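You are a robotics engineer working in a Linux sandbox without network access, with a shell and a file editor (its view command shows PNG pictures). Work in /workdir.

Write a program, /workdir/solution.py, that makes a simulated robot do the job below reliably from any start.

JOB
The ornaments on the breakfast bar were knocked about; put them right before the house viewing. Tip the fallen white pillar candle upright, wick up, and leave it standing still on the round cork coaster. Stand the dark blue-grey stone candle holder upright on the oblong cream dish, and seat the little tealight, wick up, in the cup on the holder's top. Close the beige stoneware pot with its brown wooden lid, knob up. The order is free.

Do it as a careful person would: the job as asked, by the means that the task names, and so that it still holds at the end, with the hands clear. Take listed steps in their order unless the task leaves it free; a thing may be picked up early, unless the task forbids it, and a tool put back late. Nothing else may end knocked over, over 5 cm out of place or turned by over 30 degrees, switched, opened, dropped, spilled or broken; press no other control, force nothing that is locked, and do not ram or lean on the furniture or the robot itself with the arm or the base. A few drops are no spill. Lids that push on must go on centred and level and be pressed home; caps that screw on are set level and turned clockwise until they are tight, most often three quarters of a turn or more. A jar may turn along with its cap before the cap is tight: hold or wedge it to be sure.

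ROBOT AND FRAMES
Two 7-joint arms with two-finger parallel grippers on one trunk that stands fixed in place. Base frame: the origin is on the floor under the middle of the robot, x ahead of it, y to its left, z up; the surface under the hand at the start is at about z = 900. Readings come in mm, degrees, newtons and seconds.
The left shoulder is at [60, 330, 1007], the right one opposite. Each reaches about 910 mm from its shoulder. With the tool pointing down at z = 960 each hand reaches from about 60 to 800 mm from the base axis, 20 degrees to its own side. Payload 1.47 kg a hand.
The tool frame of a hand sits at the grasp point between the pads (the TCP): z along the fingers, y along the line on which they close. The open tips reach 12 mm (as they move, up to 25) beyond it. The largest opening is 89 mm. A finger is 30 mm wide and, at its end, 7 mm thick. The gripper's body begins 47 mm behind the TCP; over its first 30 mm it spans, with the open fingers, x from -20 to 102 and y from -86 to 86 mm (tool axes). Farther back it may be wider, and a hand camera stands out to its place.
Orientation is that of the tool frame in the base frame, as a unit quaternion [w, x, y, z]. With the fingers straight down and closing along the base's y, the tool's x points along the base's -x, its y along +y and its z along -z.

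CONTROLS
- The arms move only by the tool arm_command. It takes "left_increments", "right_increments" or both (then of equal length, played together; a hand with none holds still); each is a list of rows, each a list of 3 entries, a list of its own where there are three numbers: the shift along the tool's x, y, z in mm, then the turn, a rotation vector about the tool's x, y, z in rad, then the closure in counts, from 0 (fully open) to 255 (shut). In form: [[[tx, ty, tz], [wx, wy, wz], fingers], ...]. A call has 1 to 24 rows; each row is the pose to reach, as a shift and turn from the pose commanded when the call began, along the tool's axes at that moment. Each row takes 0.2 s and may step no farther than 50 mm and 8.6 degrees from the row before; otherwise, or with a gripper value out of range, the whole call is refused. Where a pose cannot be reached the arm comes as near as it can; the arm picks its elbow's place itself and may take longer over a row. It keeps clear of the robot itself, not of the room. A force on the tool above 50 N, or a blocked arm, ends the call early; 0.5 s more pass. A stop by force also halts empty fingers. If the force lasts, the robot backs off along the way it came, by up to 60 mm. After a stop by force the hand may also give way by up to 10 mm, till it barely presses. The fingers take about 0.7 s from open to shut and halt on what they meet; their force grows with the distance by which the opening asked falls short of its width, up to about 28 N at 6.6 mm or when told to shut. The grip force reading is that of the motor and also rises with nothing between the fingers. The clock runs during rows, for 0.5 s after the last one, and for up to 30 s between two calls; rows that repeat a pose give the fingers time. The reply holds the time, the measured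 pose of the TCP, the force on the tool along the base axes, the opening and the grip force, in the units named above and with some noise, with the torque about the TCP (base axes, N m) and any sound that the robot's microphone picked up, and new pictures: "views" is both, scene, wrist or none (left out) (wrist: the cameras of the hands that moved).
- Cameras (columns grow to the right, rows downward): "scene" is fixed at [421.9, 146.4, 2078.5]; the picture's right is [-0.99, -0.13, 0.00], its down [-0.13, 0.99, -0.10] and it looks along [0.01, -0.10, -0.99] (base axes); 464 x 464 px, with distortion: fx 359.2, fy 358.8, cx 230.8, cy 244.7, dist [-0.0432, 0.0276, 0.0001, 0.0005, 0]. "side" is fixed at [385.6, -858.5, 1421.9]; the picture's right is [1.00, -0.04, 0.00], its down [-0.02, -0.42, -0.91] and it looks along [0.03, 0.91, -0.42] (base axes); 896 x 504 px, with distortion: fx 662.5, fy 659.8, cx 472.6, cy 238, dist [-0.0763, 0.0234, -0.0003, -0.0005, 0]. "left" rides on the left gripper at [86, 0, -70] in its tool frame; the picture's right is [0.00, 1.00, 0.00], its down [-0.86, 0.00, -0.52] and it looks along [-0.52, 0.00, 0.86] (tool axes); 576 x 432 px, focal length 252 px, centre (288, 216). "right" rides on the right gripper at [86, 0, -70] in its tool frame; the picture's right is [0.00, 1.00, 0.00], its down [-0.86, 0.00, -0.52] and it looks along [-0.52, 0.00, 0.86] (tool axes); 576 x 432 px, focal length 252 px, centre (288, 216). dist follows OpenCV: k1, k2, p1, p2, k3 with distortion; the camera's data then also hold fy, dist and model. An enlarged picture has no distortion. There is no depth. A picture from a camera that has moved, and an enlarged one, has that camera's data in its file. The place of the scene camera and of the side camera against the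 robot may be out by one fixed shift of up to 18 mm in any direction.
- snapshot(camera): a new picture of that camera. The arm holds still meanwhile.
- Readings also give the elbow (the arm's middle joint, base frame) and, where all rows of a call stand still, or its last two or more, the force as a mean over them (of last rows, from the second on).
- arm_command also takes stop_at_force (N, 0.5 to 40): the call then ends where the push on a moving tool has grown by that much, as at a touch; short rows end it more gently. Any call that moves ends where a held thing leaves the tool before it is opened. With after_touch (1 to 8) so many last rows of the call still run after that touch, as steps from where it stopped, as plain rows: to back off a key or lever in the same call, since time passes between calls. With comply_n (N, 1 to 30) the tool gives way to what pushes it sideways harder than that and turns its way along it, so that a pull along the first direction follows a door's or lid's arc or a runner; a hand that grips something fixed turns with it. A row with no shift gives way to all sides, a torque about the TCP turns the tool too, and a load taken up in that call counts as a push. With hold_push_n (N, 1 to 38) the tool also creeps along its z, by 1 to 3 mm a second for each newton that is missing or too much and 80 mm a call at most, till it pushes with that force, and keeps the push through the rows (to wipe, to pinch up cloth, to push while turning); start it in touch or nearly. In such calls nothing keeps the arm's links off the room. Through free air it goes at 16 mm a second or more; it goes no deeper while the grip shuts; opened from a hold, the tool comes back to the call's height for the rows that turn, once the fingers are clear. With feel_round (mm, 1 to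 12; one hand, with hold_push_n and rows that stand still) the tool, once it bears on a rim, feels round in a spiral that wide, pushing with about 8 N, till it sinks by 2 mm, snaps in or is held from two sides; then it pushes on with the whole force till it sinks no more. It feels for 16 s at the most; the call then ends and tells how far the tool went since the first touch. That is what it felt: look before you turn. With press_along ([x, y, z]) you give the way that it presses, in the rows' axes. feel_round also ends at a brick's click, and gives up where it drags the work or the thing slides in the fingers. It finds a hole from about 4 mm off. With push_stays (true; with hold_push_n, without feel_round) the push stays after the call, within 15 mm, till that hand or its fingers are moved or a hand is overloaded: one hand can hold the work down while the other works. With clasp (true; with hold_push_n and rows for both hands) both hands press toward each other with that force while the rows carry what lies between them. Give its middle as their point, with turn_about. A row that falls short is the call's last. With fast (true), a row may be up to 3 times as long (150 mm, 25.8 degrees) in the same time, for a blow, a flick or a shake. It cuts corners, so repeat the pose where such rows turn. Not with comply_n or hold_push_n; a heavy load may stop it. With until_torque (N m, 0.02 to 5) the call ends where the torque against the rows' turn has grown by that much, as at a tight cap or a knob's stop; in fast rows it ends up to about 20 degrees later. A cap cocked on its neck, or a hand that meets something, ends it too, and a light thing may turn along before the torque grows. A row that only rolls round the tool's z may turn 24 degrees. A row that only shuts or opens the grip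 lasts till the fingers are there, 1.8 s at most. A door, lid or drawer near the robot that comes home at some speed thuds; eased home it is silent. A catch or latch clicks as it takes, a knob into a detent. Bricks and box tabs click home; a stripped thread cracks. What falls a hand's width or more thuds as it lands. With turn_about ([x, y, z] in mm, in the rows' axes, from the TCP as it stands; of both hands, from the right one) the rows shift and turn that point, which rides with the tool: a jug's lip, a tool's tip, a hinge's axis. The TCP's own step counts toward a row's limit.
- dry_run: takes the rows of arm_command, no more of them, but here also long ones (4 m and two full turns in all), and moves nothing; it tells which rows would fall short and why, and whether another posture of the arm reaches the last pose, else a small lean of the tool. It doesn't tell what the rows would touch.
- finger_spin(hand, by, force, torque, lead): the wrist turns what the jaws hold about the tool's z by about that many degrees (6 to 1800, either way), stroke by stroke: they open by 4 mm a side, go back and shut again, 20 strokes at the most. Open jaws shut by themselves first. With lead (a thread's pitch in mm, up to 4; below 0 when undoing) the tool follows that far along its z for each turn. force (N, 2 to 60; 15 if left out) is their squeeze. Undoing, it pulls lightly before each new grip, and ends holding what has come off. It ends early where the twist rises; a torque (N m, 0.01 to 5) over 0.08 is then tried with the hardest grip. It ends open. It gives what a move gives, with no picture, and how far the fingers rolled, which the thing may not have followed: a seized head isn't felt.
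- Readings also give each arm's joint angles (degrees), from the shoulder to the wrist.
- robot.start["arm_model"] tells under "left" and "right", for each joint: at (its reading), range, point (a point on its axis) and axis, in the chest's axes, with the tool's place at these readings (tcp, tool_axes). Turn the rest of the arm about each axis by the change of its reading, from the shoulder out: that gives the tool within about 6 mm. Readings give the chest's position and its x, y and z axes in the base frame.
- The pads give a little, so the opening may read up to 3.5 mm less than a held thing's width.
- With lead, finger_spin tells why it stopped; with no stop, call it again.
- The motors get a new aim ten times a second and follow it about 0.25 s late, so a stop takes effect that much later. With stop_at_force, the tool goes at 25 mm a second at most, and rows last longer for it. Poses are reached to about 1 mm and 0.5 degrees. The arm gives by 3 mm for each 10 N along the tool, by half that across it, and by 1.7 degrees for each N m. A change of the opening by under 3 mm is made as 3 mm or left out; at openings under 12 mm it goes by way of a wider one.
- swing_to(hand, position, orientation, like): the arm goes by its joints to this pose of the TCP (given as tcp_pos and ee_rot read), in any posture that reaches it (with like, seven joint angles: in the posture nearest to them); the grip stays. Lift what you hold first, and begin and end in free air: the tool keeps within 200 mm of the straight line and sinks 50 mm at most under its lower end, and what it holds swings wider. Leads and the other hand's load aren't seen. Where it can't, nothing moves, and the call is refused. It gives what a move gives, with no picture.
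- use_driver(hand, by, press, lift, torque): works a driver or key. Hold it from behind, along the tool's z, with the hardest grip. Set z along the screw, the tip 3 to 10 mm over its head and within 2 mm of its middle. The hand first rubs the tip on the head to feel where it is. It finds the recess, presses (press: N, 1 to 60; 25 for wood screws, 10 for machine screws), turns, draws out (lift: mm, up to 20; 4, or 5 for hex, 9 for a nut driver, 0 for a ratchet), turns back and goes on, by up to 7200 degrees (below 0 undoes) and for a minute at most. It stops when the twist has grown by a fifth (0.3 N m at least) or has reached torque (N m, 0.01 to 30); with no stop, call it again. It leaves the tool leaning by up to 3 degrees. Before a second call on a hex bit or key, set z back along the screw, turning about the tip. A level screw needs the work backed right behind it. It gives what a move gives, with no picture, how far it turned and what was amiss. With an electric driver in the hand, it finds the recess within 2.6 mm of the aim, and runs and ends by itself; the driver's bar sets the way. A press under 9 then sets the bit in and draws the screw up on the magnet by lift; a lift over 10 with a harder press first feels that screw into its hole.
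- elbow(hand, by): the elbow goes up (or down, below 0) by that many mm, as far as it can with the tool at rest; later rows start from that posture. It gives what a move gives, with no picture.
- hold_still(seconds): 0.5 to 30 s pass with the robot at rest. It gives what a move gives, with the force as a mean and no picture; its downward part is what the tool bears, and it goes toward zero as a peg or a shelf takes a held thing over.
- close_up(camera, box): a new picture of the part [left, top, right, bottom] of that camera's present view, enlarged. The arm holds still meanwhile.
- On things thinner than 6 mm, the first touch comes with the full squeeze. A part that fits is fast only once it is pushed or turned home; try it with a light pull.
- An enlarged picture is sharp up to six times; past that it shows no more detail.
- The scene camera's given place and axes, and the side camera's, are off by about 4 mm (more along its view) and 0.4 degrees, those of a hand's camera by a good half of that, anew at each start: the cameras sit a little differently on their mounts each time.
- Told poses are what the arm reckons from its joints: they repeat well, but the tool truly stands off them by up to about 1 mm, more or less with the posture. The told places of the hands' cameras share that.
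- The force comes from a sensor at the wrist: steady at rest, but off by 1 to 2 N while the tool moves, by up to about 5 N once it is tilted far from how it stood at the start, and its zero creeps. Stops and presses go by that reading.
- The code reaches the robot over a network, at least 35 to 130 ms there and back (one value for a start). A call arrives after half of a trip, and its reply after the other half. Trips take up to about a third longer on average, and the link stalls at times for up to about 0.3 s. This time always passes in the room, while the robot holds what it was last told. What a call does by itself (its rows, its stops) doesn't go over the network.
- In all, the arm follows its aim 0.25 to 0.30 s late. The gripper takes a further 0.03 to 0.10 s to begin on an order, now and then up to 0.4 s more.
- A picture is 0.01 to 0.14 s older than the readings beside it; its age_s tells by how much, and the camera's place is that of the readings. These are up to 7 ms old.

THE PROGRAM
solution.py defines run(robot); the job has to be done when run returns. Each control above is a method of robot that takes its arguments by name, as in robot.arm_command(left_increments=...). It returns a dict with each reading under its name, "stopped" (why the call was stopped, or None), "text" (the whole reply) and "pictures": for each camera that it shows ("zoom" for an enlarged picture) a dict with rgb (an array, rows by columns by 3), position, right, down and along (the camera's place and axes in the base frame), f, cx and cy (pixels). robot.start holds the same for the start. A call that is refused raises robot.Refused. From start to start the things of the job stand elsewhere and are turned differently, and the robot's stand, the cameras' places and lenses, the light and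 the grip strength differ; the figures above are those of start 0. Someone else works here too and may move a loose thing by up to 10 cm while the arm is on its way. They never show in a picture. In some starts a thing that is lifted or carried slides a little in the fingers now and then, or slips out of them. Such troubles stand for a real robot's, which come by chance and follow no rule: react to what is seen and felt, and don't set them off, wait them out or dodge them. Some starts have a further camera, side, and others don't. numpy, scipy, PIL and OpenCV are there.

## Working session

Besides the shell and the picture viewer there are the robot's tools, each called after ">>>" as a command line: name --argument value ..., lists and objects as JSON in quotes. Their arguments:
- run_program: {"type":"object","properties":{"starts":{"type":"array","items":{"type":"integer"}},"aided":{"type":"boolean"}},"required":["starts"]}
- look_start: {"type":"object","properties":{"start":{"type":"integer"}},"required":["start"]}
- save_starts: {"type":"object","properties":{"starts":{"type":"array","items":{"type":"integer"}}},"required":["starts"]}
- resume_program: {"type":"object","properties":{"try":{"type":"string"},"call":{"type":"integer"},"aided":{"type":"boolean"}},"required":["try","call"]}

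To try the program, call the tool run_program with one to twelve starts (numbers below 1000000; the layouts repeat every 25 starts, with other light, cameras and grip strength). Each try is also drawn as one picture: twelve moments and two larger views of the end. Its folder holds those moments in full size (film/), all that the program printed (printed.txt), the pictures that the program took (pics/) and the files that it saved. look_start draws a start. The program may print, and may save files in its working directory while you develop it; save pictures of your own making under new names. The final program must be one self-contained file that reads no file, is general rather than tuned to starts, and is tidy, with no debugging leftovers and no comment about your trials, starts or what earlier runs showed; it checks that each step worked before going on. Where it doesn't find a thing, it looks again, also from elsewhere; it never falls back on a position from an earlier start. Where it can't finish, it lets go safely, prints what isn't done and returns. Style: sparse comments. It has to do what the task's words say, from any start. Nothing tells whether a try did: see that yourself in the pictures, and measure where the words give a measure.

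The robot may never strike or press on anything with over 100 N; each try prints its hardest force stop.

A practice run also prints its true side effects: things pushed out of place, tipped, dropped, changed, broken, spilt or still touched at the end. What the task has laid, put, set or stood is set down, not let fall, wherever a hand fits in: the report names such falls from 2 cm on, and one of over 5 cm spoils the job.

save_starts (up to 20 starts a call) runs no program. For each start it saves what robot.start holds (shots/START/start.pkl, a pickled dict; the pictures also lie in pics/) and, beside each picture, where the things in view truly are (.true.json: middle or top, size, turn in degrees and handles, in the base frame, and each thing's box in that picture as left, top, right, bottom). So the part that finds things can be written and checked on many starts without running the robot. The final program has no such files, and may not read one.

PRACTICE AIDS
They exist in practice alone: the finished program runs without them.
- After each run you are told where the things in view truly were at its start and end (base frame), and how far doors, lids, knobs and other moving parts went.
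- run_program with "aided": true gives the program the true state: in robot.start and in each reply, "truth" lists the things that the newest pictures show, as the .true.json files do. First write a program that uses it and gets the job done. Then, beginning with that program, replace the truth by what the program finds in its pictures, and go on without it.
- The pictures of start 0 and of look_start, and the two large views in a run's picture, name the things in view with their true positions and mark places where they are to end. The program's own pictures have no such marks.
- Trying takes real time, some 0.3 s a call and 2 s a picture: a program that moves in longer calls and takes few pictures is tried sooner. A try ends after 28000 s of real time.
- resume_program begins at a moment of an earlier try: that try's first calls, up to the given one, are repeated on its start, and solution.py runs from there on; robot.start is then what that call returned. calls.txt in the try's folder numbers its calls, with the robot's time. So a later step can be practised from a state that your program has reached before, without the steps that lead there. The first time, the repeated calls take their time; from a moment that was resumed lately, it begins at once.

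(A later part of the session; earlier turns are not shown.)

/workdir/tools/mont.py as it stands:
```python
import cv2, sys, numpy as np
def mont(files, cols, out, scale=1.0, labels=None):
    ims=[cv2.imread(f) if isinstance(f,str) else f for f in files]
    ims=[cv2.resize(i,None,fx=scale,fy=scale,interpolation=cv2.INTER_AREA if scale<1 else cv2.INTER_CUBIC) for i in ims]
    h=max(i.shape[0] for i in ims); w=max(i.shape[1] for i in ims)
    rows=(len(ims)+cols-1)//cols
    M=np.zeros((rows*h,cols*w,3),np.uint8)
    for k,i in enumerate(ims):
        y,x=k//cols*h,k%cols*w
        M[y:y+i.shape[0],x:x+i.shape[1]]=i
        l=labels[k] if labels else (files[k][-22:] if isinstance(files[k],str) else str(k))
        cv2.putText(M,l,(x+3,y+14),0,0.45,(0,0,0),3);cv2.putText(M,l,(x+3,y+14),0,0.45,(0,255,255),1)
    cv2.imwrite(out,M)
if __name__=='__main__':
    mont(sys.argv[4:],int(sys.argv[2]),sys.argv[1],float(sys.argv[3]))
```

View /workdir/dev/m1.png

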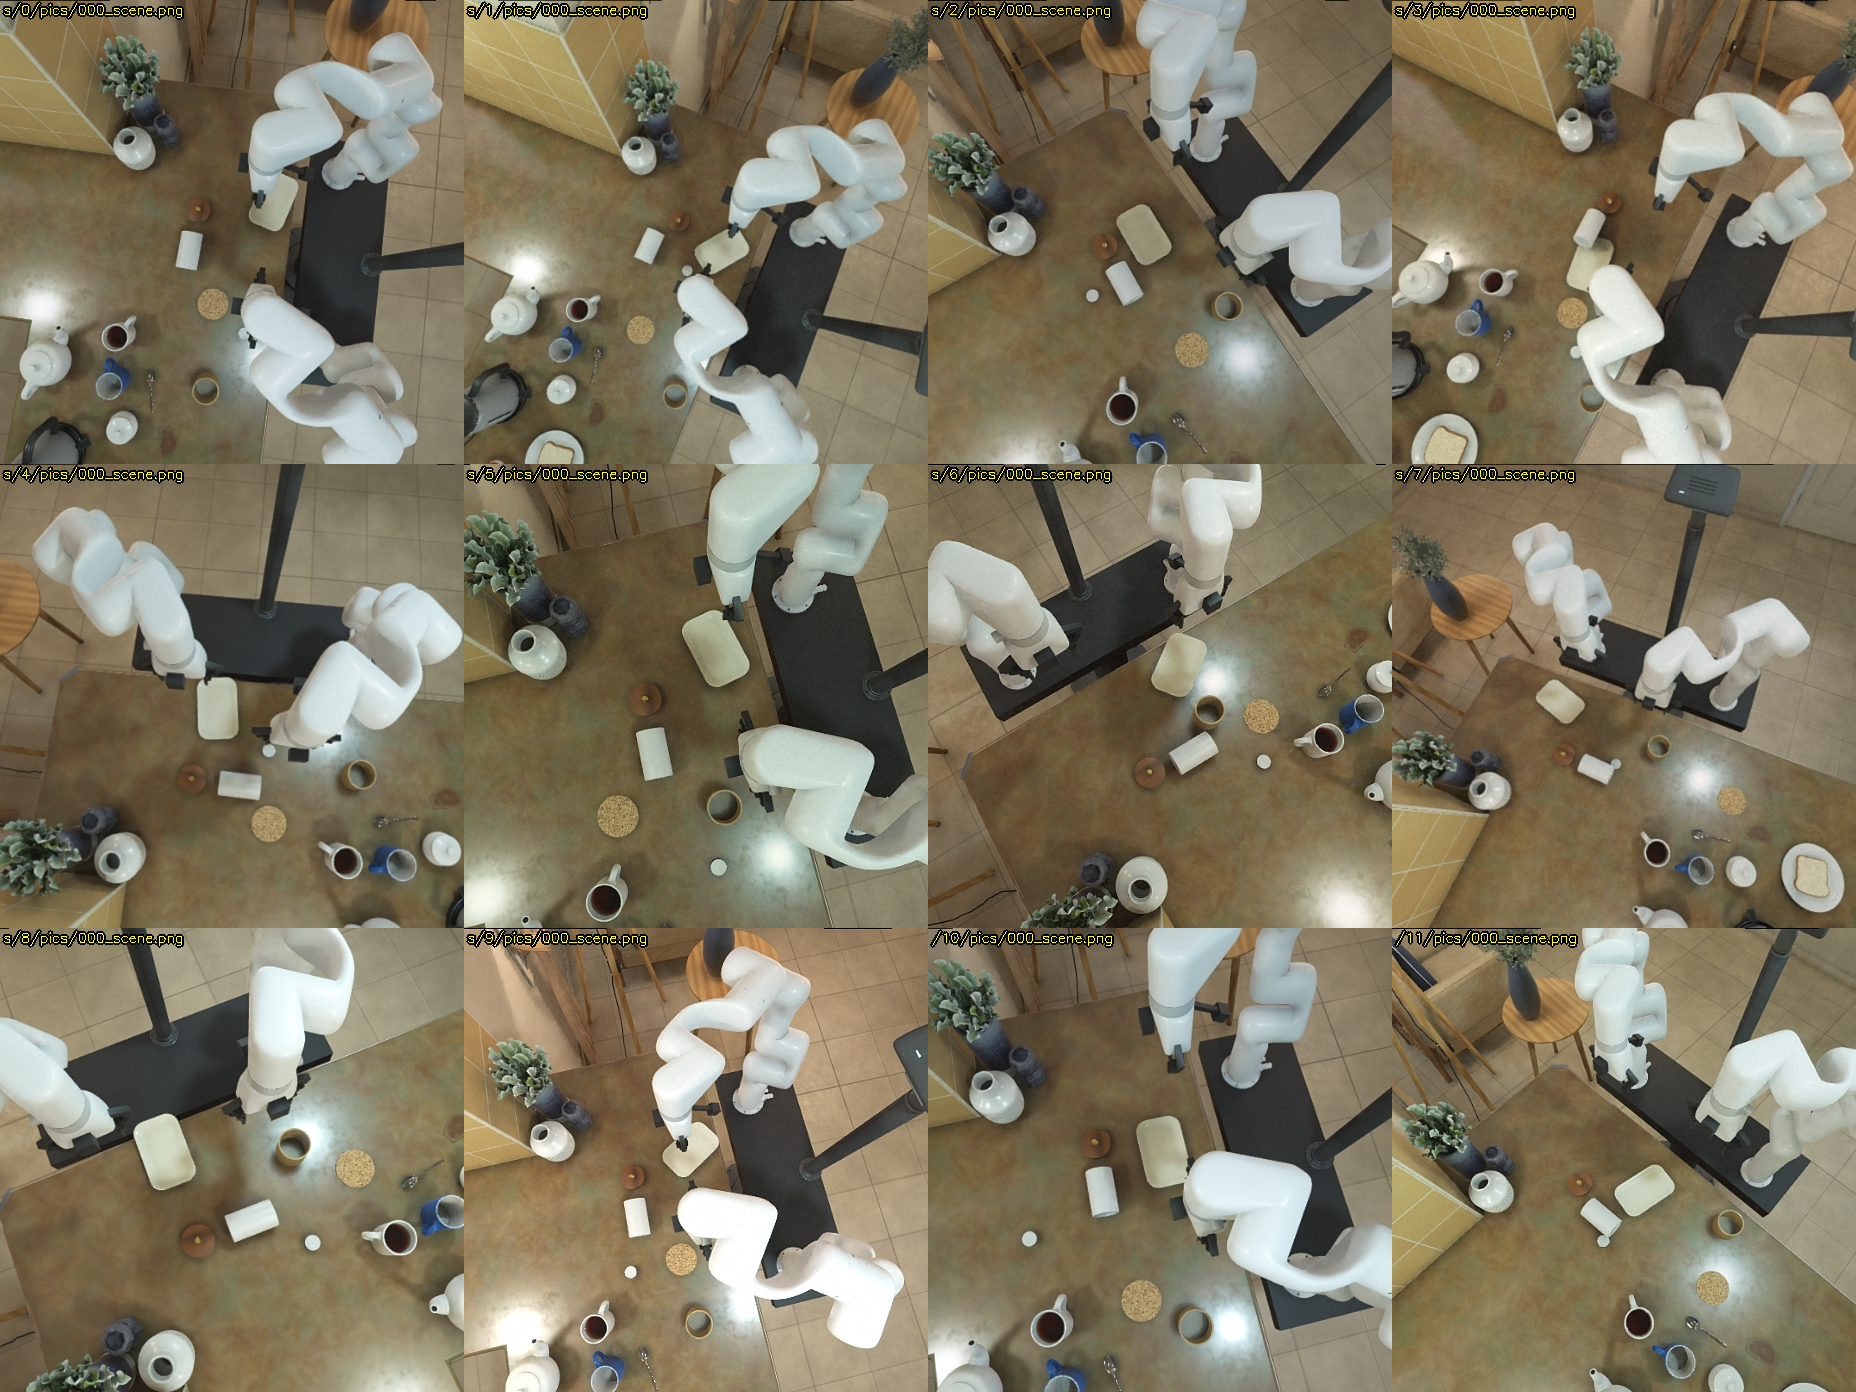

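View /workdir/dev/m2.png

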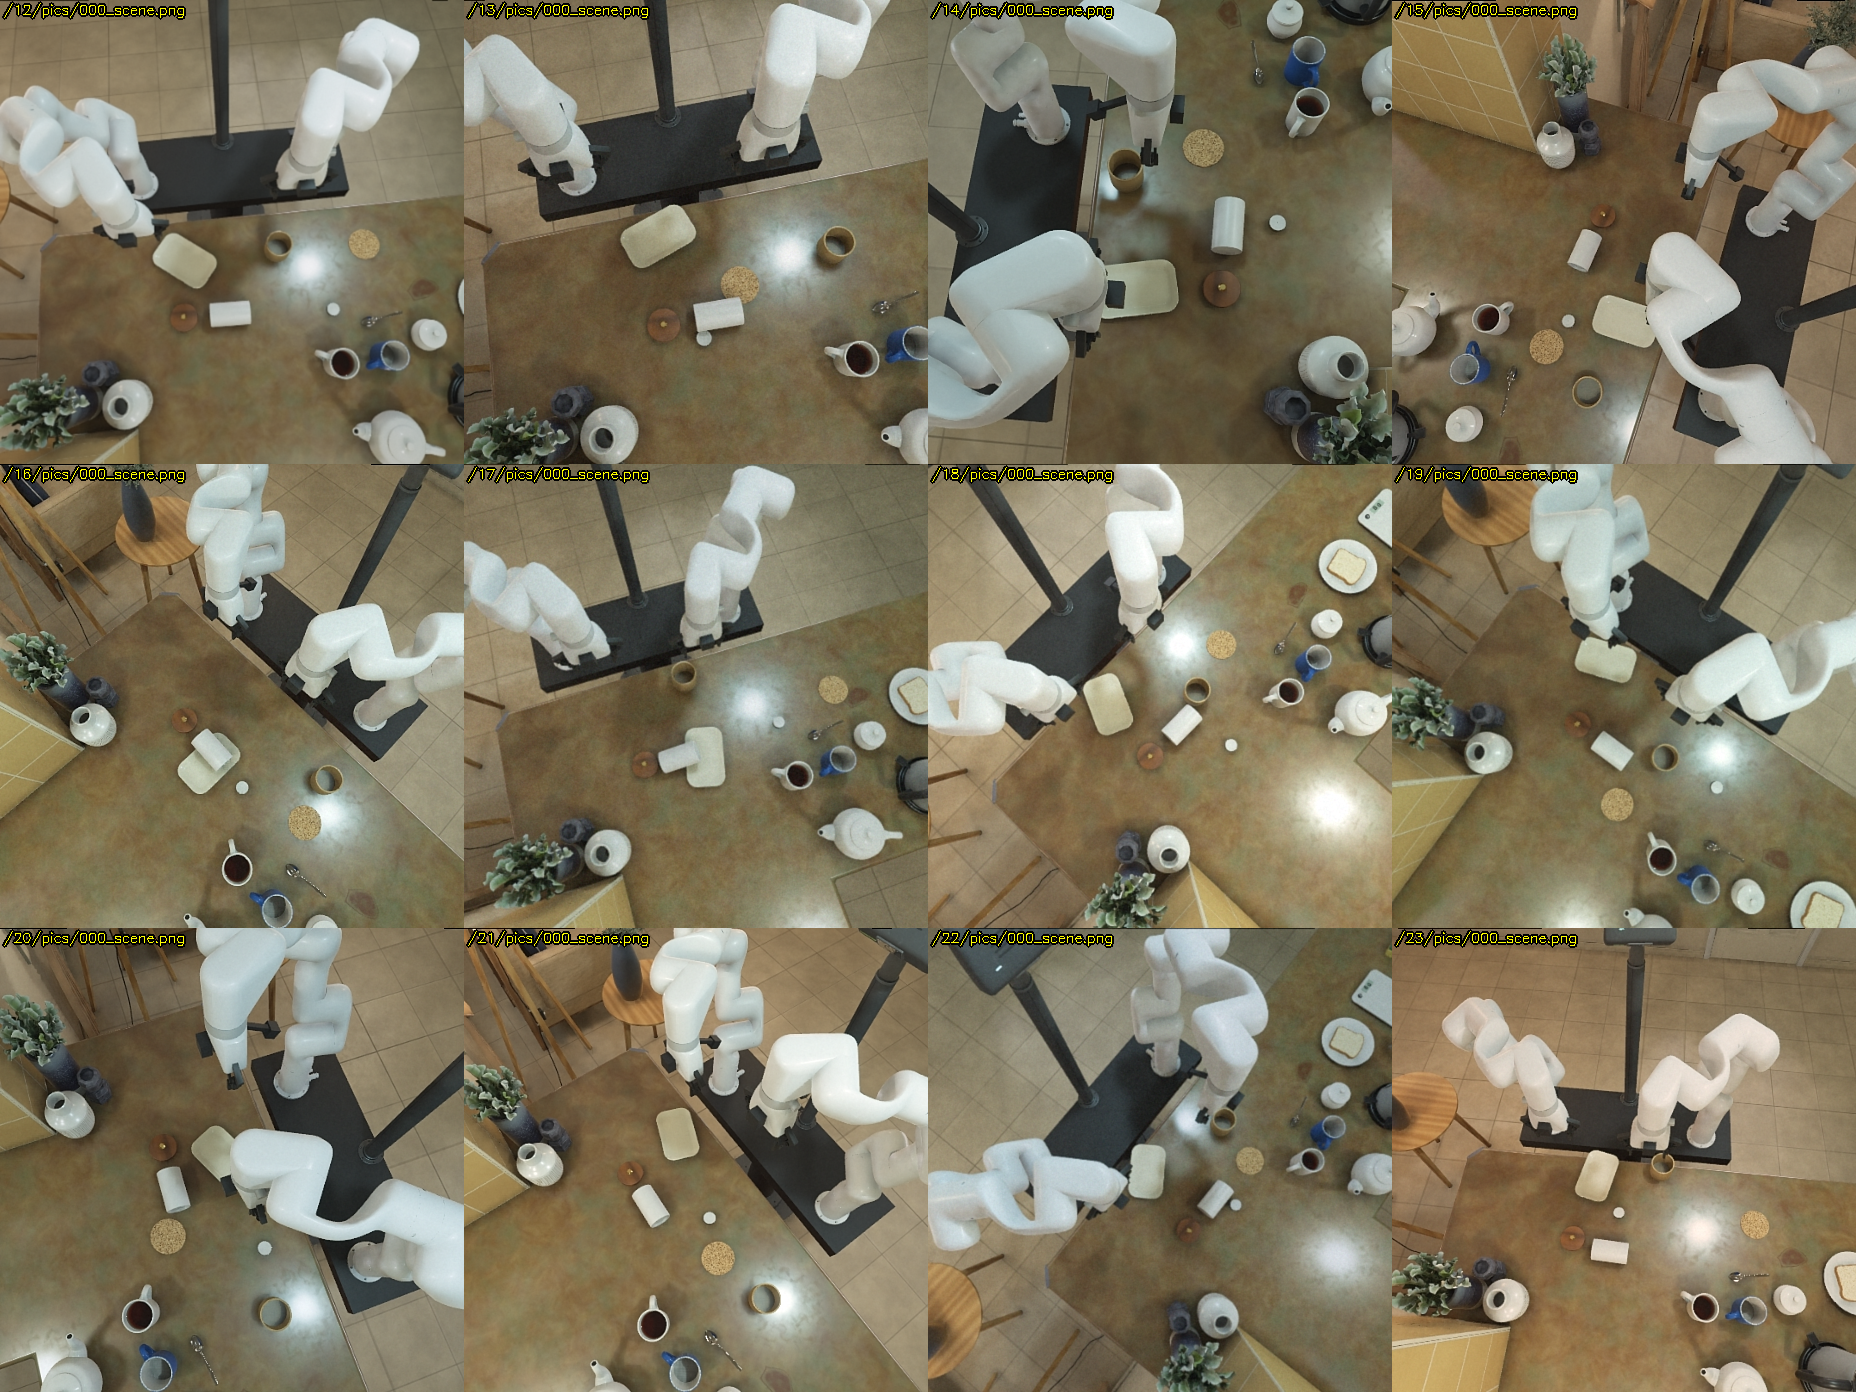

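View /workdir/dev/m3.png

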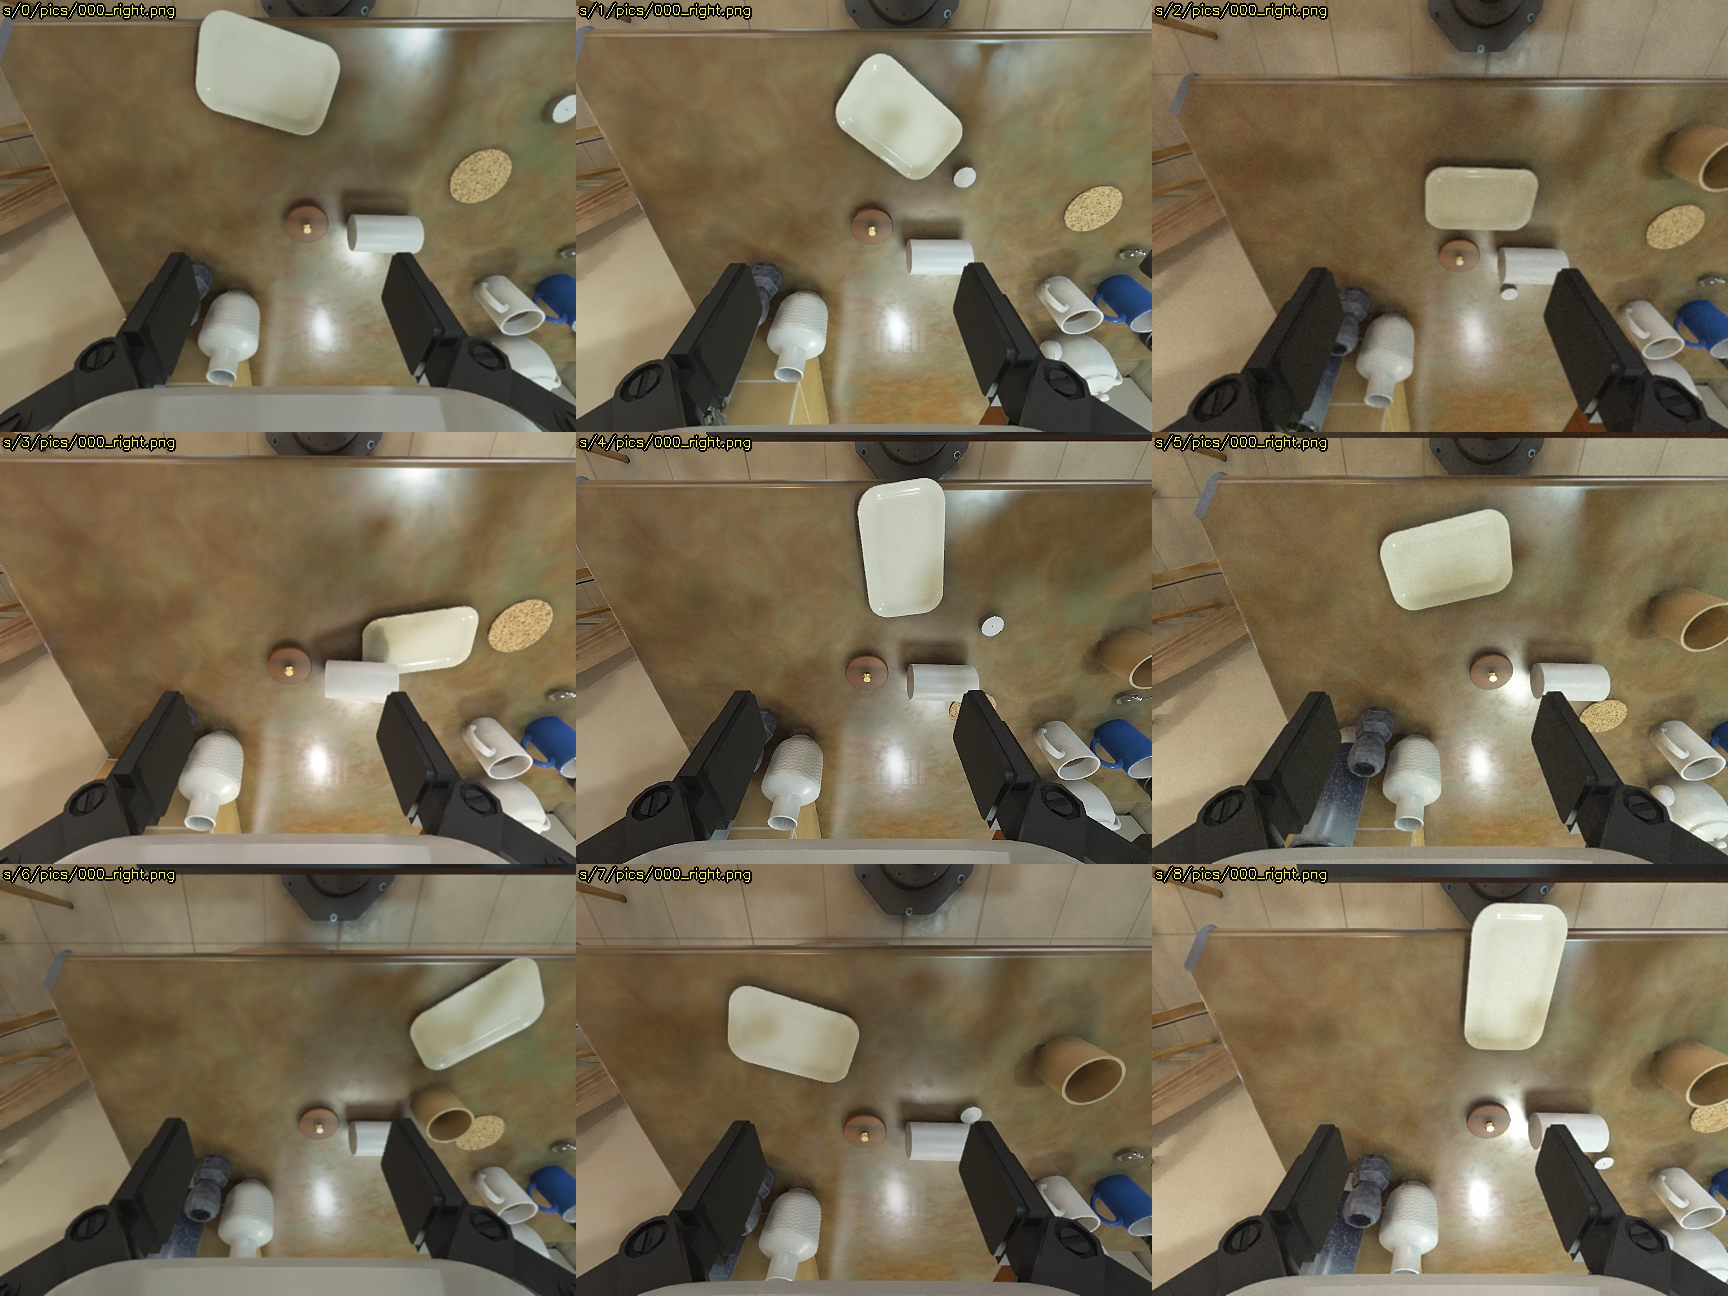

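```bash
cd /workdir; cat > tools/cams.py <<'E'
import pickle, numpy as np
from scipy.spatial.transform import Rotation as Ro
for n in range(0,40,2):
    s=pickle.load(open(f'shots/{n}/start.pkl','rb'))
    o=[]
    for h in('left','right'):
        q=s[h+'_ee_rot'];R=Ro.from_quat(q[1:]+q[:1]).as_matrix();p=s['pictures'][h]
        o.append((np.round(R.T@(p['position']-s[h+'_tcp_pos']),1).tolist(),np.round(R.T@p['along'],3).tolist(),p['f']))
    print(n,o,s['pictures']['scene']['f'],s['left_joint angles'][::3],s['right_joint angles'][::3])
E
python3 tools/cams.py
cat > solution.py <<'E'
import numpy as np, cv2
def proj(p, X):
    d=np.array(X,float)-p['position']
    z=d@p['along']
    return p['cx']+p['f']*(d@p['right'])/z, p['cy']+p['f']*(d@p['down'])/z, z
def run(robot):
    s=robot.start
    print(s.keys())
    T={t['name']:t for t in s['truth']}
    for cam in ('side','scene'):
        p=s['pictures'][cam]
        for n in ('pillar candle','stone candle holder','tealight','wooden lid','stoneware pot','butter dish'):
            u,v,z=proj(p,T[n]['centre'])
            r=max(T[n]['size'])*0.8*p['f']/z
            try:
                out=robot.close_up(camera=cam,box=[int(u-r),int(v-r),int(u+r),int(v+r)])
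                q=out['pictures']['zoom']
                print(cam,n,r,q['rgb'].shape,{k:v for k,v in q.items() if k!='rgb'},out.get('t'))
            except robot.Refused as e: print('refused',e)
    print(out['text'])
    print(robot.dry_run(right_increments=[[[0,0,100],[0,0,0],0],[[-600,0,100],[0,0,0],0]]))
E
```

```text
0 [([86.9, 0.2, -70.6], [-0.518, -0.001, 0.856], 252.1), ([86.5, -0.3, -71.2], [-0.518, -0.003, 0.856], 252.1)] 359.2 [70.4, 89.7, -139.5] [45.6, 82.0, -144.4]
2 [([85.4, -0.9, -70.8], [-0.519, 0.002, 0.855], 252.1), ([85.2, 0.2, -71.3], [-0.518, -0.0, 0.855], 252.1)] 351.7 [55.9, 90.9, -142.5] [71.9, 88.2, -138.9]
4 [([85.7, 0.8, -71.0], [-0.516, 0.0, 0.856], 252.1), ([85.9, -0.2, -71.1], [-0.517, -0.001, 0.856], 252.1)] 377.7 [21.9, 46.6, -140.6] [77.0, 92.5, -135.9]
6 [([86.5, 0.4, -70.3], [-0.516, -0.001, 0.857], 252.1), ([85.9, -0.4, -71.0], [-0.517, -0.001, 0.856], 252.1)] 382.8 [52.9, 106.5, -142.4] [76.4, 92.7, -136.0]
8 [([85.4, 1.3, -70.8], [-0.517, -0.001, 0.856], 252.1), ([85.9, 0.6, -71.3], [-0.517, -0.002, 0.856], 252.1)] 441.1 [44.0, 92.0, -142.5] [69.5, 103.6, -136.8]
10 [([85.0, -0.9, -70.6], [-0.517, 0.0, 0.856], 252.1), ([85.3, -0.0, -70.9], [-0.517, -0.001, 0.856], 252.1)] 424.2 [50.7, 91.8, -144.0] [77.7, 91.0, -136.1]
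12 [([85.9, 1.2, -70.6], [-0.517, 0.0, 0.856], 252.1), ([85.9, 0.3, -70.9], [-0.517, 0.001, 0.856], 252.1)] 373.2 [47.1, 84.4, -144.8] [94.8, 95.5, -138.8]
14 [([86.8, 0.0, -70.5], [-0.518, 0.001, 0.856], 252.1), ([85.7, -0.5, -71.2], [-0.516, 0.001, 0.856], 252.1)] 481.1 [39.2, 97.4, -142.9] [68.3, 101.7, -137.6]
16 [([85.0, -0.8, -70.9], [-0.518, -0.0, 0.855], 252.1), ([85.3, 0.2, -71.3], [-0.517, -0.0, 0.856], 252.1)] 347.6 [56.3, 100.1, -141.8] [62.7, 103.3, -139.5]
18 [([86.0, -1.2, -70.9], [-0.516, 0.003, 0.856], 252.1), ([85.2, -0.1, -70.2], [-0.517, 0.002, 0.856], 252.1)] 344.4 [40.6, 95.7, -133.7] [66.8, 115.5, -136.0]
20 [([84.9, 0.7, -70.5], [-0.518, 0.003, 0.856], 252.1), ([85.7, 0.3, -70.8], [-0.517, 0.002, 0.856], 252.1)] 394.4 [34.5, 87.9, -141.9] [77.9, 83.7, -137.8]
22 [([84.6, -0.5, -70.7], [-0.518, 0.001, 0.855], 252.1), ([85.1, 0.4, -71.0], [-0.518, -0.0, 0.856], 252.1)] 313.7 [42.5, 87.7, -143.5] [66.8, 114.4, -136.2]
24 [([86.2, -0.7, -70.8], [-0.516, -0.002, 0.856], 252.1), ([85.5, -0.1, -70.6], [-0.517, -0.0, 0.856], 252.1)] 309.8 [46.7, 96.3, -142.6] [67.8, 110.3, -136.5]
26 [([84.5, 0.8, -71.0], [-0.519, -0.0, 0.855], 252.1), ([85.5, 0.4, -71.1], [-0.518, 0.0, 0.855], 252.1)] 345.0 [45.0, 96.6, -144.9] [64.4, 102.5, -139.3]
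28 [([84.9, 0.1, -70.9], [-0.518, -0.0, 0.856], 252.1), ([85.3, 0.4, -70.9], [-0.519, -0.001, 0.855], 252.1)] 346.4 [66.9, 103.6, -138.0] [57.5, 101.2, -140.6]
30 [([86.9, -0.5, -71.2], [-0.516, 0.001, 0.856], 252.1), ([85.8, -0.4, -71.1], [-0.516, 0.0, 0.857], 252.1)] 501.6 [45.8, 85.7, -143.3] [68.5, 89.1, -140.0]
32 [([86.9, -0.1, -70.7], [-0.518, -0.0, 0.855], 252.1), ([85.6, -0.2, -70.9], [-0.517, 0.0, 0.856], 252.1)] 376.6 [38.4, 85.3, -137.6] [65.7, 112.5, -136.9]
34 [([85.2, -1.1, -70.8], [-0.519, 0.001, 0.855], 252.1), ([85.3, -0.3, -70.9], [-0.518, 0.001, 0.855], 252.1)] 346.4 [46.4, 91.5, -145.3] [63.0, 105.0, -139.4]
36 [([84.8, 0.6, -70.8], [-0.519, 0.001, 0.855], 252.1), ([85.8, 0.7, -70.8], [-0.518, 0.002, 0.856], 252.1)] 354.3 [54.3, 93.1, -144.7] [39.4, 84.3, -138.1]
38 [([85.7, -1.0, -70.8], [-0.516, 0.002, 0.856], 252.1), ([85.3, -0.3, -70.7], [-0.517, 0.0, 0.856], 252.1)] 317.9 [43.6, 99.5, -142.1] [70.4, 96.7, -138.0]
```

>>> run_program --starts '[0]' --aided true

```text
start 0: the program ran to its end; ended at 2 s after 13 calls; force stops 0; side effects: none; picture: runs/003_start0/film.png
truly, at the start (base frame, mm): pillar candle middle [556.0, 55.0, 934.0], turned -2.0 degrees; coaster middle [458.0, 213.0, 903.0], turned 170.0 degrees; stone candle holder middle [684.0, -322.0, 962.0], turned -68.0 degrees; butter dish middle [307.0, -149.0, 908.0], turned 74.0 degrees; tealight middle [346.0, 290.0, 908.0], turned -75.0 degrees; candle holder cup top [684.0, -322.0, 1007.0], turned -90.0 degrees; wooden lid middle [550.0, -85.0, 916.0], turned -89.0 degrees; stoneware pot middle [441.0, 467.0, 937.0], turned -152.0 degrees
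truly, at the end (base frame, mm): pillar candle middle [556.0, 55.0, 934.0], turned -2.0 degrees; coaster middle [458.0, 213.0, 903.0], turned 170.0 degrees; stone candle holder middle [684.0, -322.0, 962.0], turned -68.0 degrees; butter dish middle [307.0, -149.0, 908.0], turned 74.0 degrees; tealight middle [346.0, 290.0, 908.0], turned -75.0 degrees; candle holder cup top [684.0, -322.0, 1007.0], turned -90.0 degrees; wooden lid middle [550.0, -85.0, 916.0], turned -89.0 degrees; stoneware pot middle [441.0, 467.0, 937.0], turned -152.0 degrees
9862, -0.1039]), 'along': array([ 0.0134, -0.103 , -0.9946]), 'f': 5353.2, 'cx': -32.3, 'cy': -1036.4, 'age_s': 0.042} None
scene wooden lid 20.42544134778344 (464, 464, 3) {'position': array([ 421.9,  146.4, 2078.5]), 'right': array([-0.9916, -0.1293,  0.    ]), 'down': array([-0.1286,  0.9862, -0.1039]), 'along': array([ 0.0134, -0.103 , -0.9946]), 'f': 4048.6, 'cx': 574.0, 'cy': 663.8, 'age_s': 0.028} None
scene stoneware pot 20.850194696021305 (464, 464, 3) {'position': array([ 421.9,  146.4, 2078.5]), 'right': array([-0.9916, -0.1293,  0.    ]), 'down': array([-0.1286,  0.9862, -0.1039]), 'along': array([ 0.0134, -0.103 , -0.9946]), 'f': 3893.2, 'cx': 454.1, 'cy': -1300.3, 'age_s': 0.028} None
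scene butter dish 45.76310725651151 (464, 464, 3) {'position': array([ 421.9,  146.4, 2078.5]), 'right': array([-0.9916, -0.1293,  0.    ]), 'down': array([-0.1286,  0.9862, -0.1039]), 'along': array([ 0.0134, -0.103 , -0.9946]), 'f': 1804.4, 'cx': 3.9, 'cy': 470.4, 'age_s': 0.015} None
5.02 times; it has an f, cx and cy of its own
{'stopped': None, 'text': 'right hand would fall short: row 2 (row 2: the arm is stretched; short by 347.0 mm and 0.0 degrees; no clear posture reaches the last pose from here)', 'right hand would fall short': 'row 2 (row 2: the arm is stretched; short by 347.0 mm and 0.0 degrees; no clear posture reaches the last pose from here)', 'truth': [{'name': 'pillar candle', 'centre': [556.0, 55.0, 934.0], 'size': [68.0, 68.0, 119.0], 'yaw': -2.0, 'tilt': 90, 'foot_top_z': [894.0, 974.0]}, {'name': 'coaster', 'centre': [458.0, 213.0, 903.0], 'size': [100.0, 100.0, 6.0], 'yaw': 170.0, 'tilt': 0, 'foot_top_z': [900.0, 906.0]}, {'name': 'stone candle holder', 'centre': [684.0, -322.0, 962.0], 'size': [68.0, 77.0, 124.0], 'yaw': -68.0, 'tilt': 0, 'foot_top_z': [900.0, 1024.0]}, {'name': 'butter dish', 'centre': [307.0, -149.0, 908.0], 'size': [190.0, 120.0, 16.0], 'yaw': 74.0, 'tilt': 0, 'foot_top_z': [900.0, 916.0]}, {'name': 'tealight', 'centre': [346.0, 290.0, 908.0], 'size': [38.0, 38.0, 17.0], 'yaw': -75.0, 'tilt': 0, 'foot_top_z': [900.0, 917.0]}, {'name': 'candle holder cup', 'top': [684.0, -322.0, 1007.0], 'size': [42.0, 42.0], 'yaw': -90.0}, {'name': 'wooden lid', 'centre': [550.0, -85.0, 916.0], 'size': [84.0, 84.0, 32.0], 'yaw': -89.0, 'tilt': 0, 'foot_top_z': [900.0, 932.0]}, {'name': 'stoneware pot', 'centre': [441.0, 467.0, 937.0], 'size': [80.0, 80.0, 75.0], 'yaw': -152.0, 'tilt': 0, 'foot_top_z': [900.0, 975.0]}], 'pictures': {}}
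```

```bash
cd /workdir; ls runs/003_start0 runs/003_start0/pics; cat runs/003_start0/calls.txt | head -5; head -c 1500 runs/003_start0/printed.txt; python3 tools/mont.py dev/m1.png 4 0.8 $(ls runs/003_start0/pics/*zoom*.png)
```

```text
runs/003_start0:
calls.txt
film
film.png
pics
printed.txt
solution.py

runs/003_start0/pics:
000_left.json
000_left.png
000_right.json
000_right.png
000_scene.json
000_scene.png
000_side.json
000_side.png
001_zoom.json
001_zoom.png
002_zoom.json
002_zoom.png
003_zoom.json
003_zoom.png
004_zoom.json
004_zoom.png
005_zoom.json
005_zoom.png
006_zoom.json
006_zoom.png
007_zoom.json
007_zoom.png
008_zoom.json
008_zoom.png
009_zoom.json
009_zoom.png
010_zoom.json
010_zoom.png
011_zoom.json
011_zoom.png
1 0.1 s close_up
2 0.3 s close_up
3 0.5 s close_up
4 0.6 s close_up
5 0.7 s close_up
dict_keys(['stopped', 'text', 't', 'left_tcp_pos', 'left_ee_rot', 'left_force', 'left_torque', 'left_grip_width', 'left_grasp_force', 'left_joint angles', 'left_elbow', 'right_tcp_pos', 'right_ee_rot', 'right_force', 'right_torque', 'right_grip_width', 'right_grasp_force', 'right_joint angles', 'right_elbow', 'chest position', 'chest axes', 'truth', 'pictures', 'arm_model'])
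side pillar candle 60.70865198878348 (506, 896, 3) {'position': array([ 385.6, -858.5, 1421.9]), 'right': array([ 0.9993, -0.0368,  0.    ]), 'down': array([-0.0154, -0.4173, -0.9086]), 'along': array([ 0.0334,  0.908 , -0.4176]), 'f': 2742.2, 'cx': 86.5, 'cy': 95.9, 'age_s': 0.036} None
refused 515 is not a number from 0 to 504
side tealight 16.033499984077952 (506, 896, 3) {'position': array([ 385.6, -858.5, 1421.9]), 'right': array([ 0.9993, -0.0368,  0.    ]), 'down': array([-0.0154, -0.4173, -0.9086]), 'along': array([ 0.0334,  0.908 , -0.4176]), 'f': 9580.2, 'cx': 1078.9, 'cy': 354.5, 'age_s': 0.032} None
side wooden lid 48.439069482428756 (506, 896, 3) {'position': array([ 385.6, -858.5, 1421.9]), 'right': array([ 0.9993, -0.0368,  0.    ]), 'down': array([-0.0154, -0.4173, -0.9086]), 'along': array([ 0.0334,  0.908 , -0.4176]), 'f': 3400.0, 'cx': -55.2, 'cy': -247.7, 'age_s': 0.019} None
side stoneware pot 30.11580521494943 (506, 896, 3) {'position': array([ 385.6, -858.5, 1421.9]), 'right': array([ 0.9993, -0.0368,  0.    ]), 'down': array([-0.0154, -0.4173, -0.9086]), 'along': array([ 0.0334,  0
```

View /workdir/dev/m1.png

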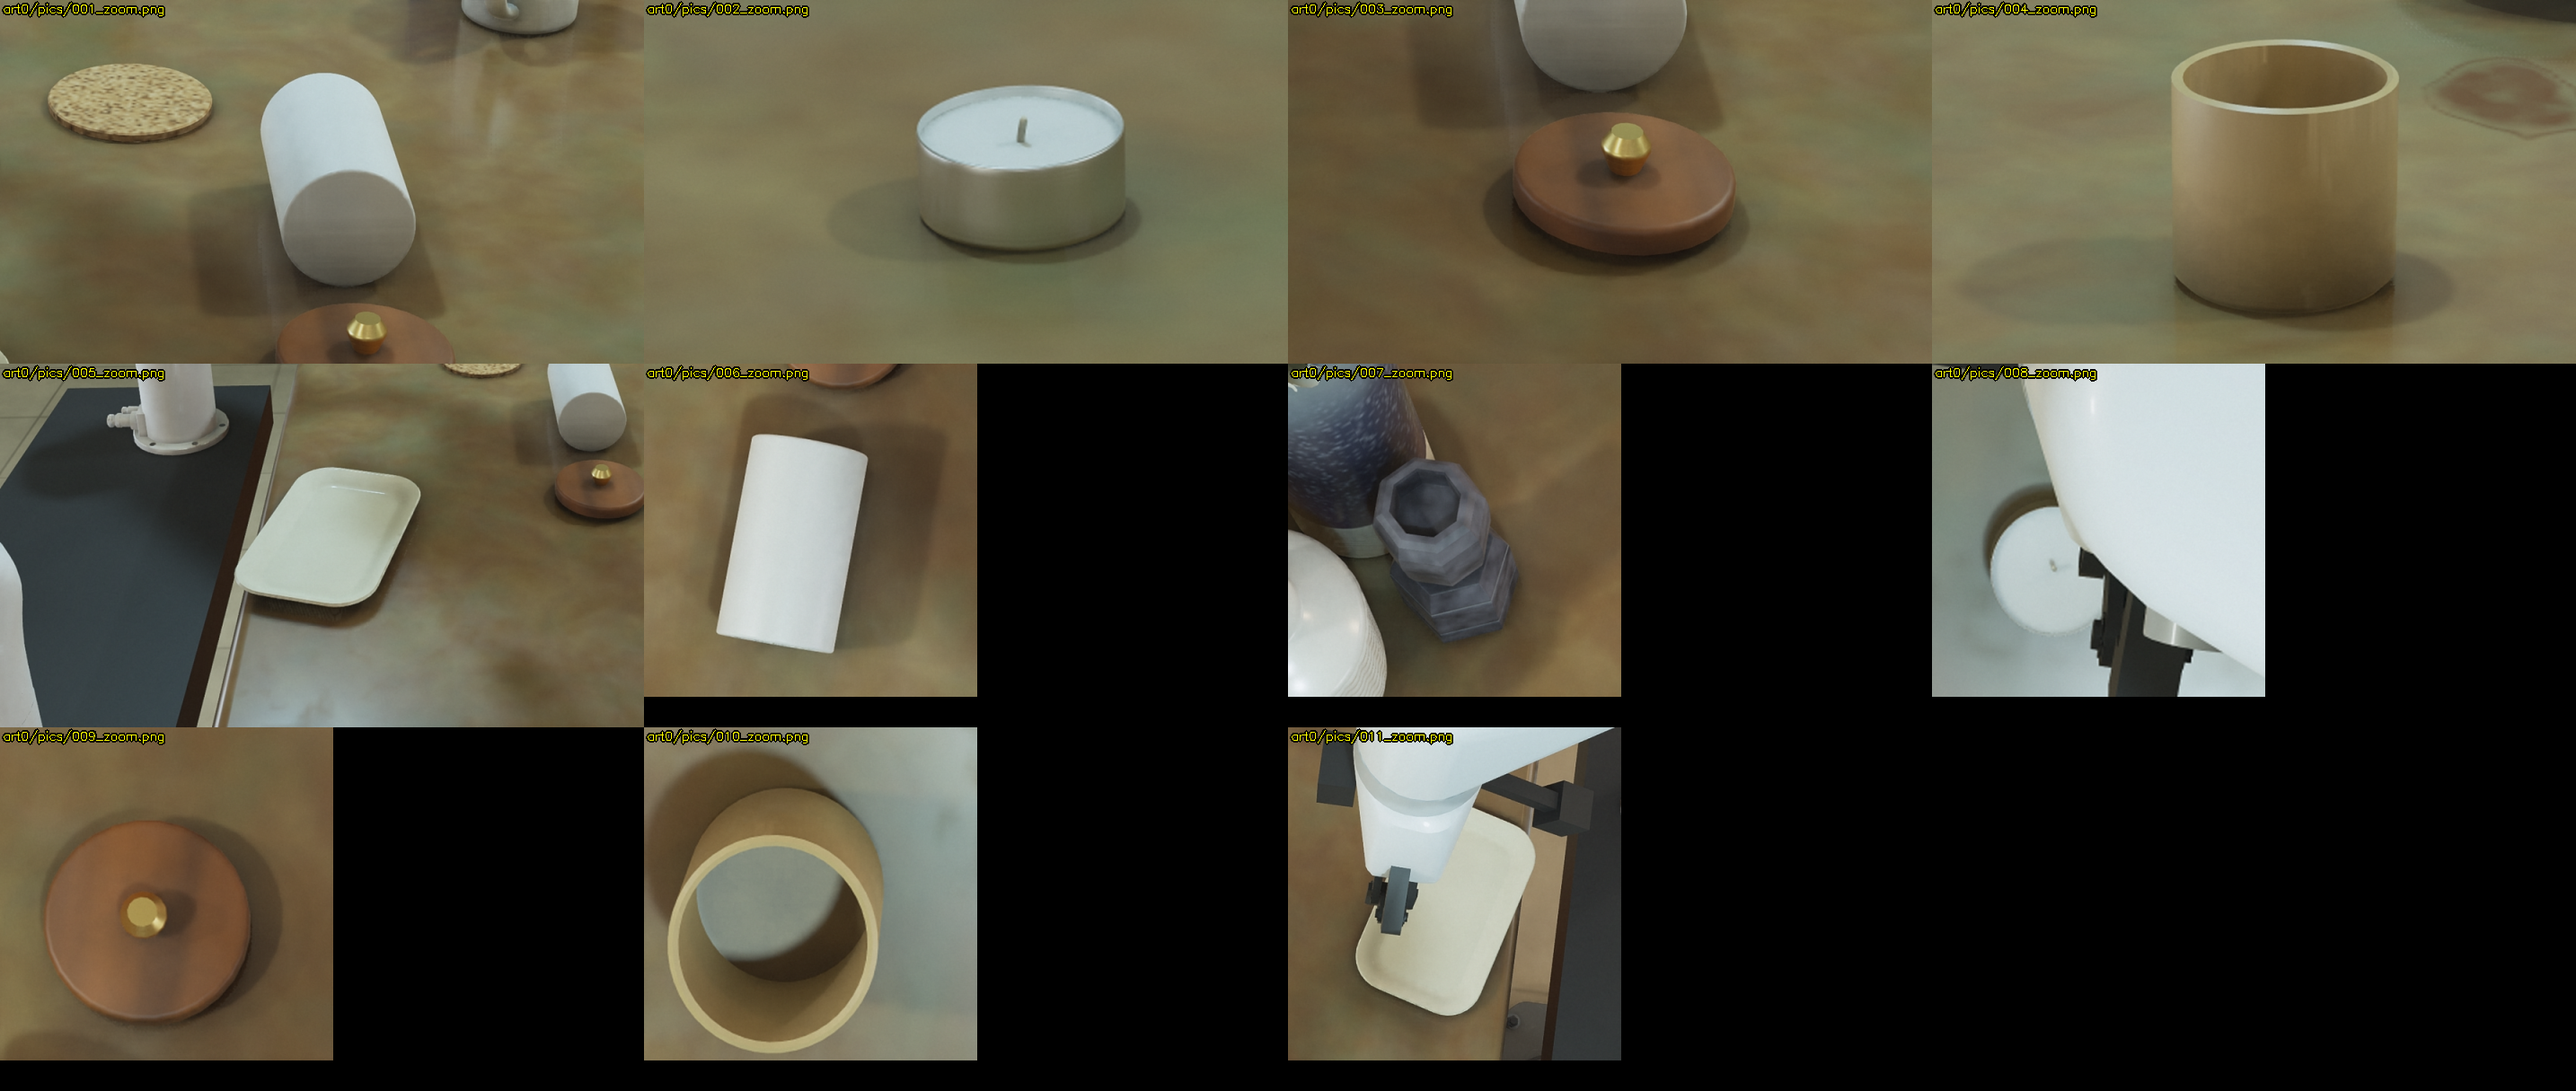

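```bash
cd /workdir; cat > dev/base0.py <<'E'
import numpy as np, cv2, pickle
from scipy.spatial.transform import Rotation as Ro
UP=np.array([0,0,1.])
def unit(v):
    v=np.asarray(v,float); return v/np.linalg.norm(v)
def frame(z,xh):
    z=unit(z); x=unit(np.asarray(xh,float)-z*(z@xh)); return np.c_[x,np.cross(z,x),z]
def rot(v): return Ro.from_rotvec(v).as_matrix()
def rv(R): return Ro.from_matrix(R).as_rotvec()
def proj(p, X):
    d=np.array(X,float)-p['position']
    z=d@p['along']
    return p['cx']+p['f']*(d@p['right'])/z, p['cy']+p['f']*(d@p['down'])/z, z
class B:
    def __init__(s,robot):
        s.r=robot; s.last=robot.start; s.grip={'left':0,'right':0}; s.T={}
        s.upd(robot.start)
    def upd(s,o):
        if 'left_tcp_pos' in o: s.last=o
        for t in o.get('truth',[]): s.T[t['name']]=t
        return o
    def pose(s,h):
        q=s.last[h+'_ee_rot']; return np.array(s.last[h+'_tcp_pos']),Ro.from_quat(list(q[1:])+[q[0]]).as_matrix()
    def show(s,h,tag=''):
        o=s.last
        print(tag,'t',o['t'],o[h+'_tcp_pos'],o[h+'_ee_rot'],'F',o[h+'_force'],'M',o[h+'_torque'],'w',o[h+'_grip_width'],o[h+'_grasp_force'],'q',o[h+'_joint angles'],'el',o[h+'_elbow'],o['stopped'])
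    def move(s,h,p,R=None,step=35,ang=8,hold=1,**kw):
        p0,R0=s.pose(h); p=np.array(p,float)
        if R is None:R=R0
        n=int(max(1,np.ceil(np.linalg.norm(p-p0)/step),np.ceil(np.degrees(np.linalg.norm(rv(R0.T@R)))/ang)))
        way=[(p0+(p-p0)*k/n,R0@rot(rv(R0.T@R)*k/n)) for k in range(1,n+1)]
        way+=way[-1:]*hold
        while way:
            c,way=way[:24],way[24:]
            p0,R0=s.pose(h)
            rows=[[(R0.T@(a-p0)).tolist(),rv(R0.T@b).tolist(),s.grip[h]] for a,b in c]
            o=s.upd(s.r.arm_command(**{h+'_increments':rows},**kw))
            if o['stopped']: break
        s.show(h,'move %s'%np.round(p))
        return o
    def fingers(s,h,c,n=4):
        s.grip[h]=c
        o=s.upd(s.r.arm_command(**{h+'_increments':[[[0,0,0],[0,0,0],c]]*n})); s.show(h,'grip %d'%c); return o
    def swing(s,h,p,R,like=None):
        q=Ro.from_matrix(R).as_quat()
        kw={} if like is None else {'like':list(map(float,like))}
        o=s.upd(s.r.swing_to(hand=h,position=list(map(float,p)),orientation=[float(q[3])]+q[:3].tolist(),**kw)); s.show(h,'swing %s'%np.round(p)); return o
    def snap(s,cam):
        o=s.upd(s.r.snapshot(camera=cam)); return o['pictures'][cam]
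    def zoom(s,cam,pic,X,r):
        u,v,z=proj(pic,X); r=r*pic['f']/z; H,W=pic['rgb'].shape[:2]
        box=[int(max(0,u-r)),int(max(0,v-r)),int(min(W,u+r)),int(min(H,v+r))]
        return s.upd(s.r.close_up(camera=cam,box=box))['pictures']['zoom']
CAMP=np.array([86,0,-70.7]); CAMA=unit([-0.517,0,0.856])
def view(X,dirn,dist,xh):
    C=frame(dirn,xh); Ct=frame(CAMA,[1,0,0]); R=C@Ct.T
    return np.array(X,float)-unit(dirn)*dist-R@CAMP,R
E
cat > dev/e1.py <<'E'
def run(robot):
    b=B(robot); T=b.T
    side=robot.start['pictures']['side']
    b.zoom('side',side,b.pose('right')[0]+[0,0,60],150)
    p,R=b.pose('right')
    H=np.array(T['stone candle holder']['centre'])
    Rn=frame([0,0,-1],[0,-1,0])
    b.move('right',p+[0,0,-100],Rn)
    b.zoom('side',side,b.pose('right')[0]+[0,0,60],130)
    b.move('right',p+[0,0,-100],frame([0,0,-1],[-1,0,0]))
    b.zoom('side',side,b.pose('right')[0]+[0,0,60],130)
    for el,d in((40,260),(20,260)):
        e=np.radians(el)
        p,R=view(H,[np.cos(e),0,-np.sin(e)],d,[0,0,1])
        print(p,R)
        b.swing('right',p+[0,0,60],R)
        b.move('right',p,R)
        pic=b.snap('right'); b.zoom('right',pic,H,75)
    b.snap('side')
    C=np.array(T['pillar candle']['centre'])
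    p,R=view(C+[0,55,0],[0,-np.cos(.7),-np.sin(.7)],250,[0,0,-1])
    b.swing('left',p,R)
    pic=b.snap('left'); b.zoom('left',pic,C+[0,40,0],70)
    L=np.array(T['wooden lid']['centre'])
    e=np.radians(22)
    p,R=view(L,[np.cos(e)*.8,np.cos(e)*.6,-np.sin(e)],330,[0,0,1])
    print(p,R)
    b.move('right',p,R)
    pic=b.snap('right'); b.zoom('right',pic,L,50)
E
cat dev/base0.py dev/e1.py > solution.py
```

```text
(no output)
```

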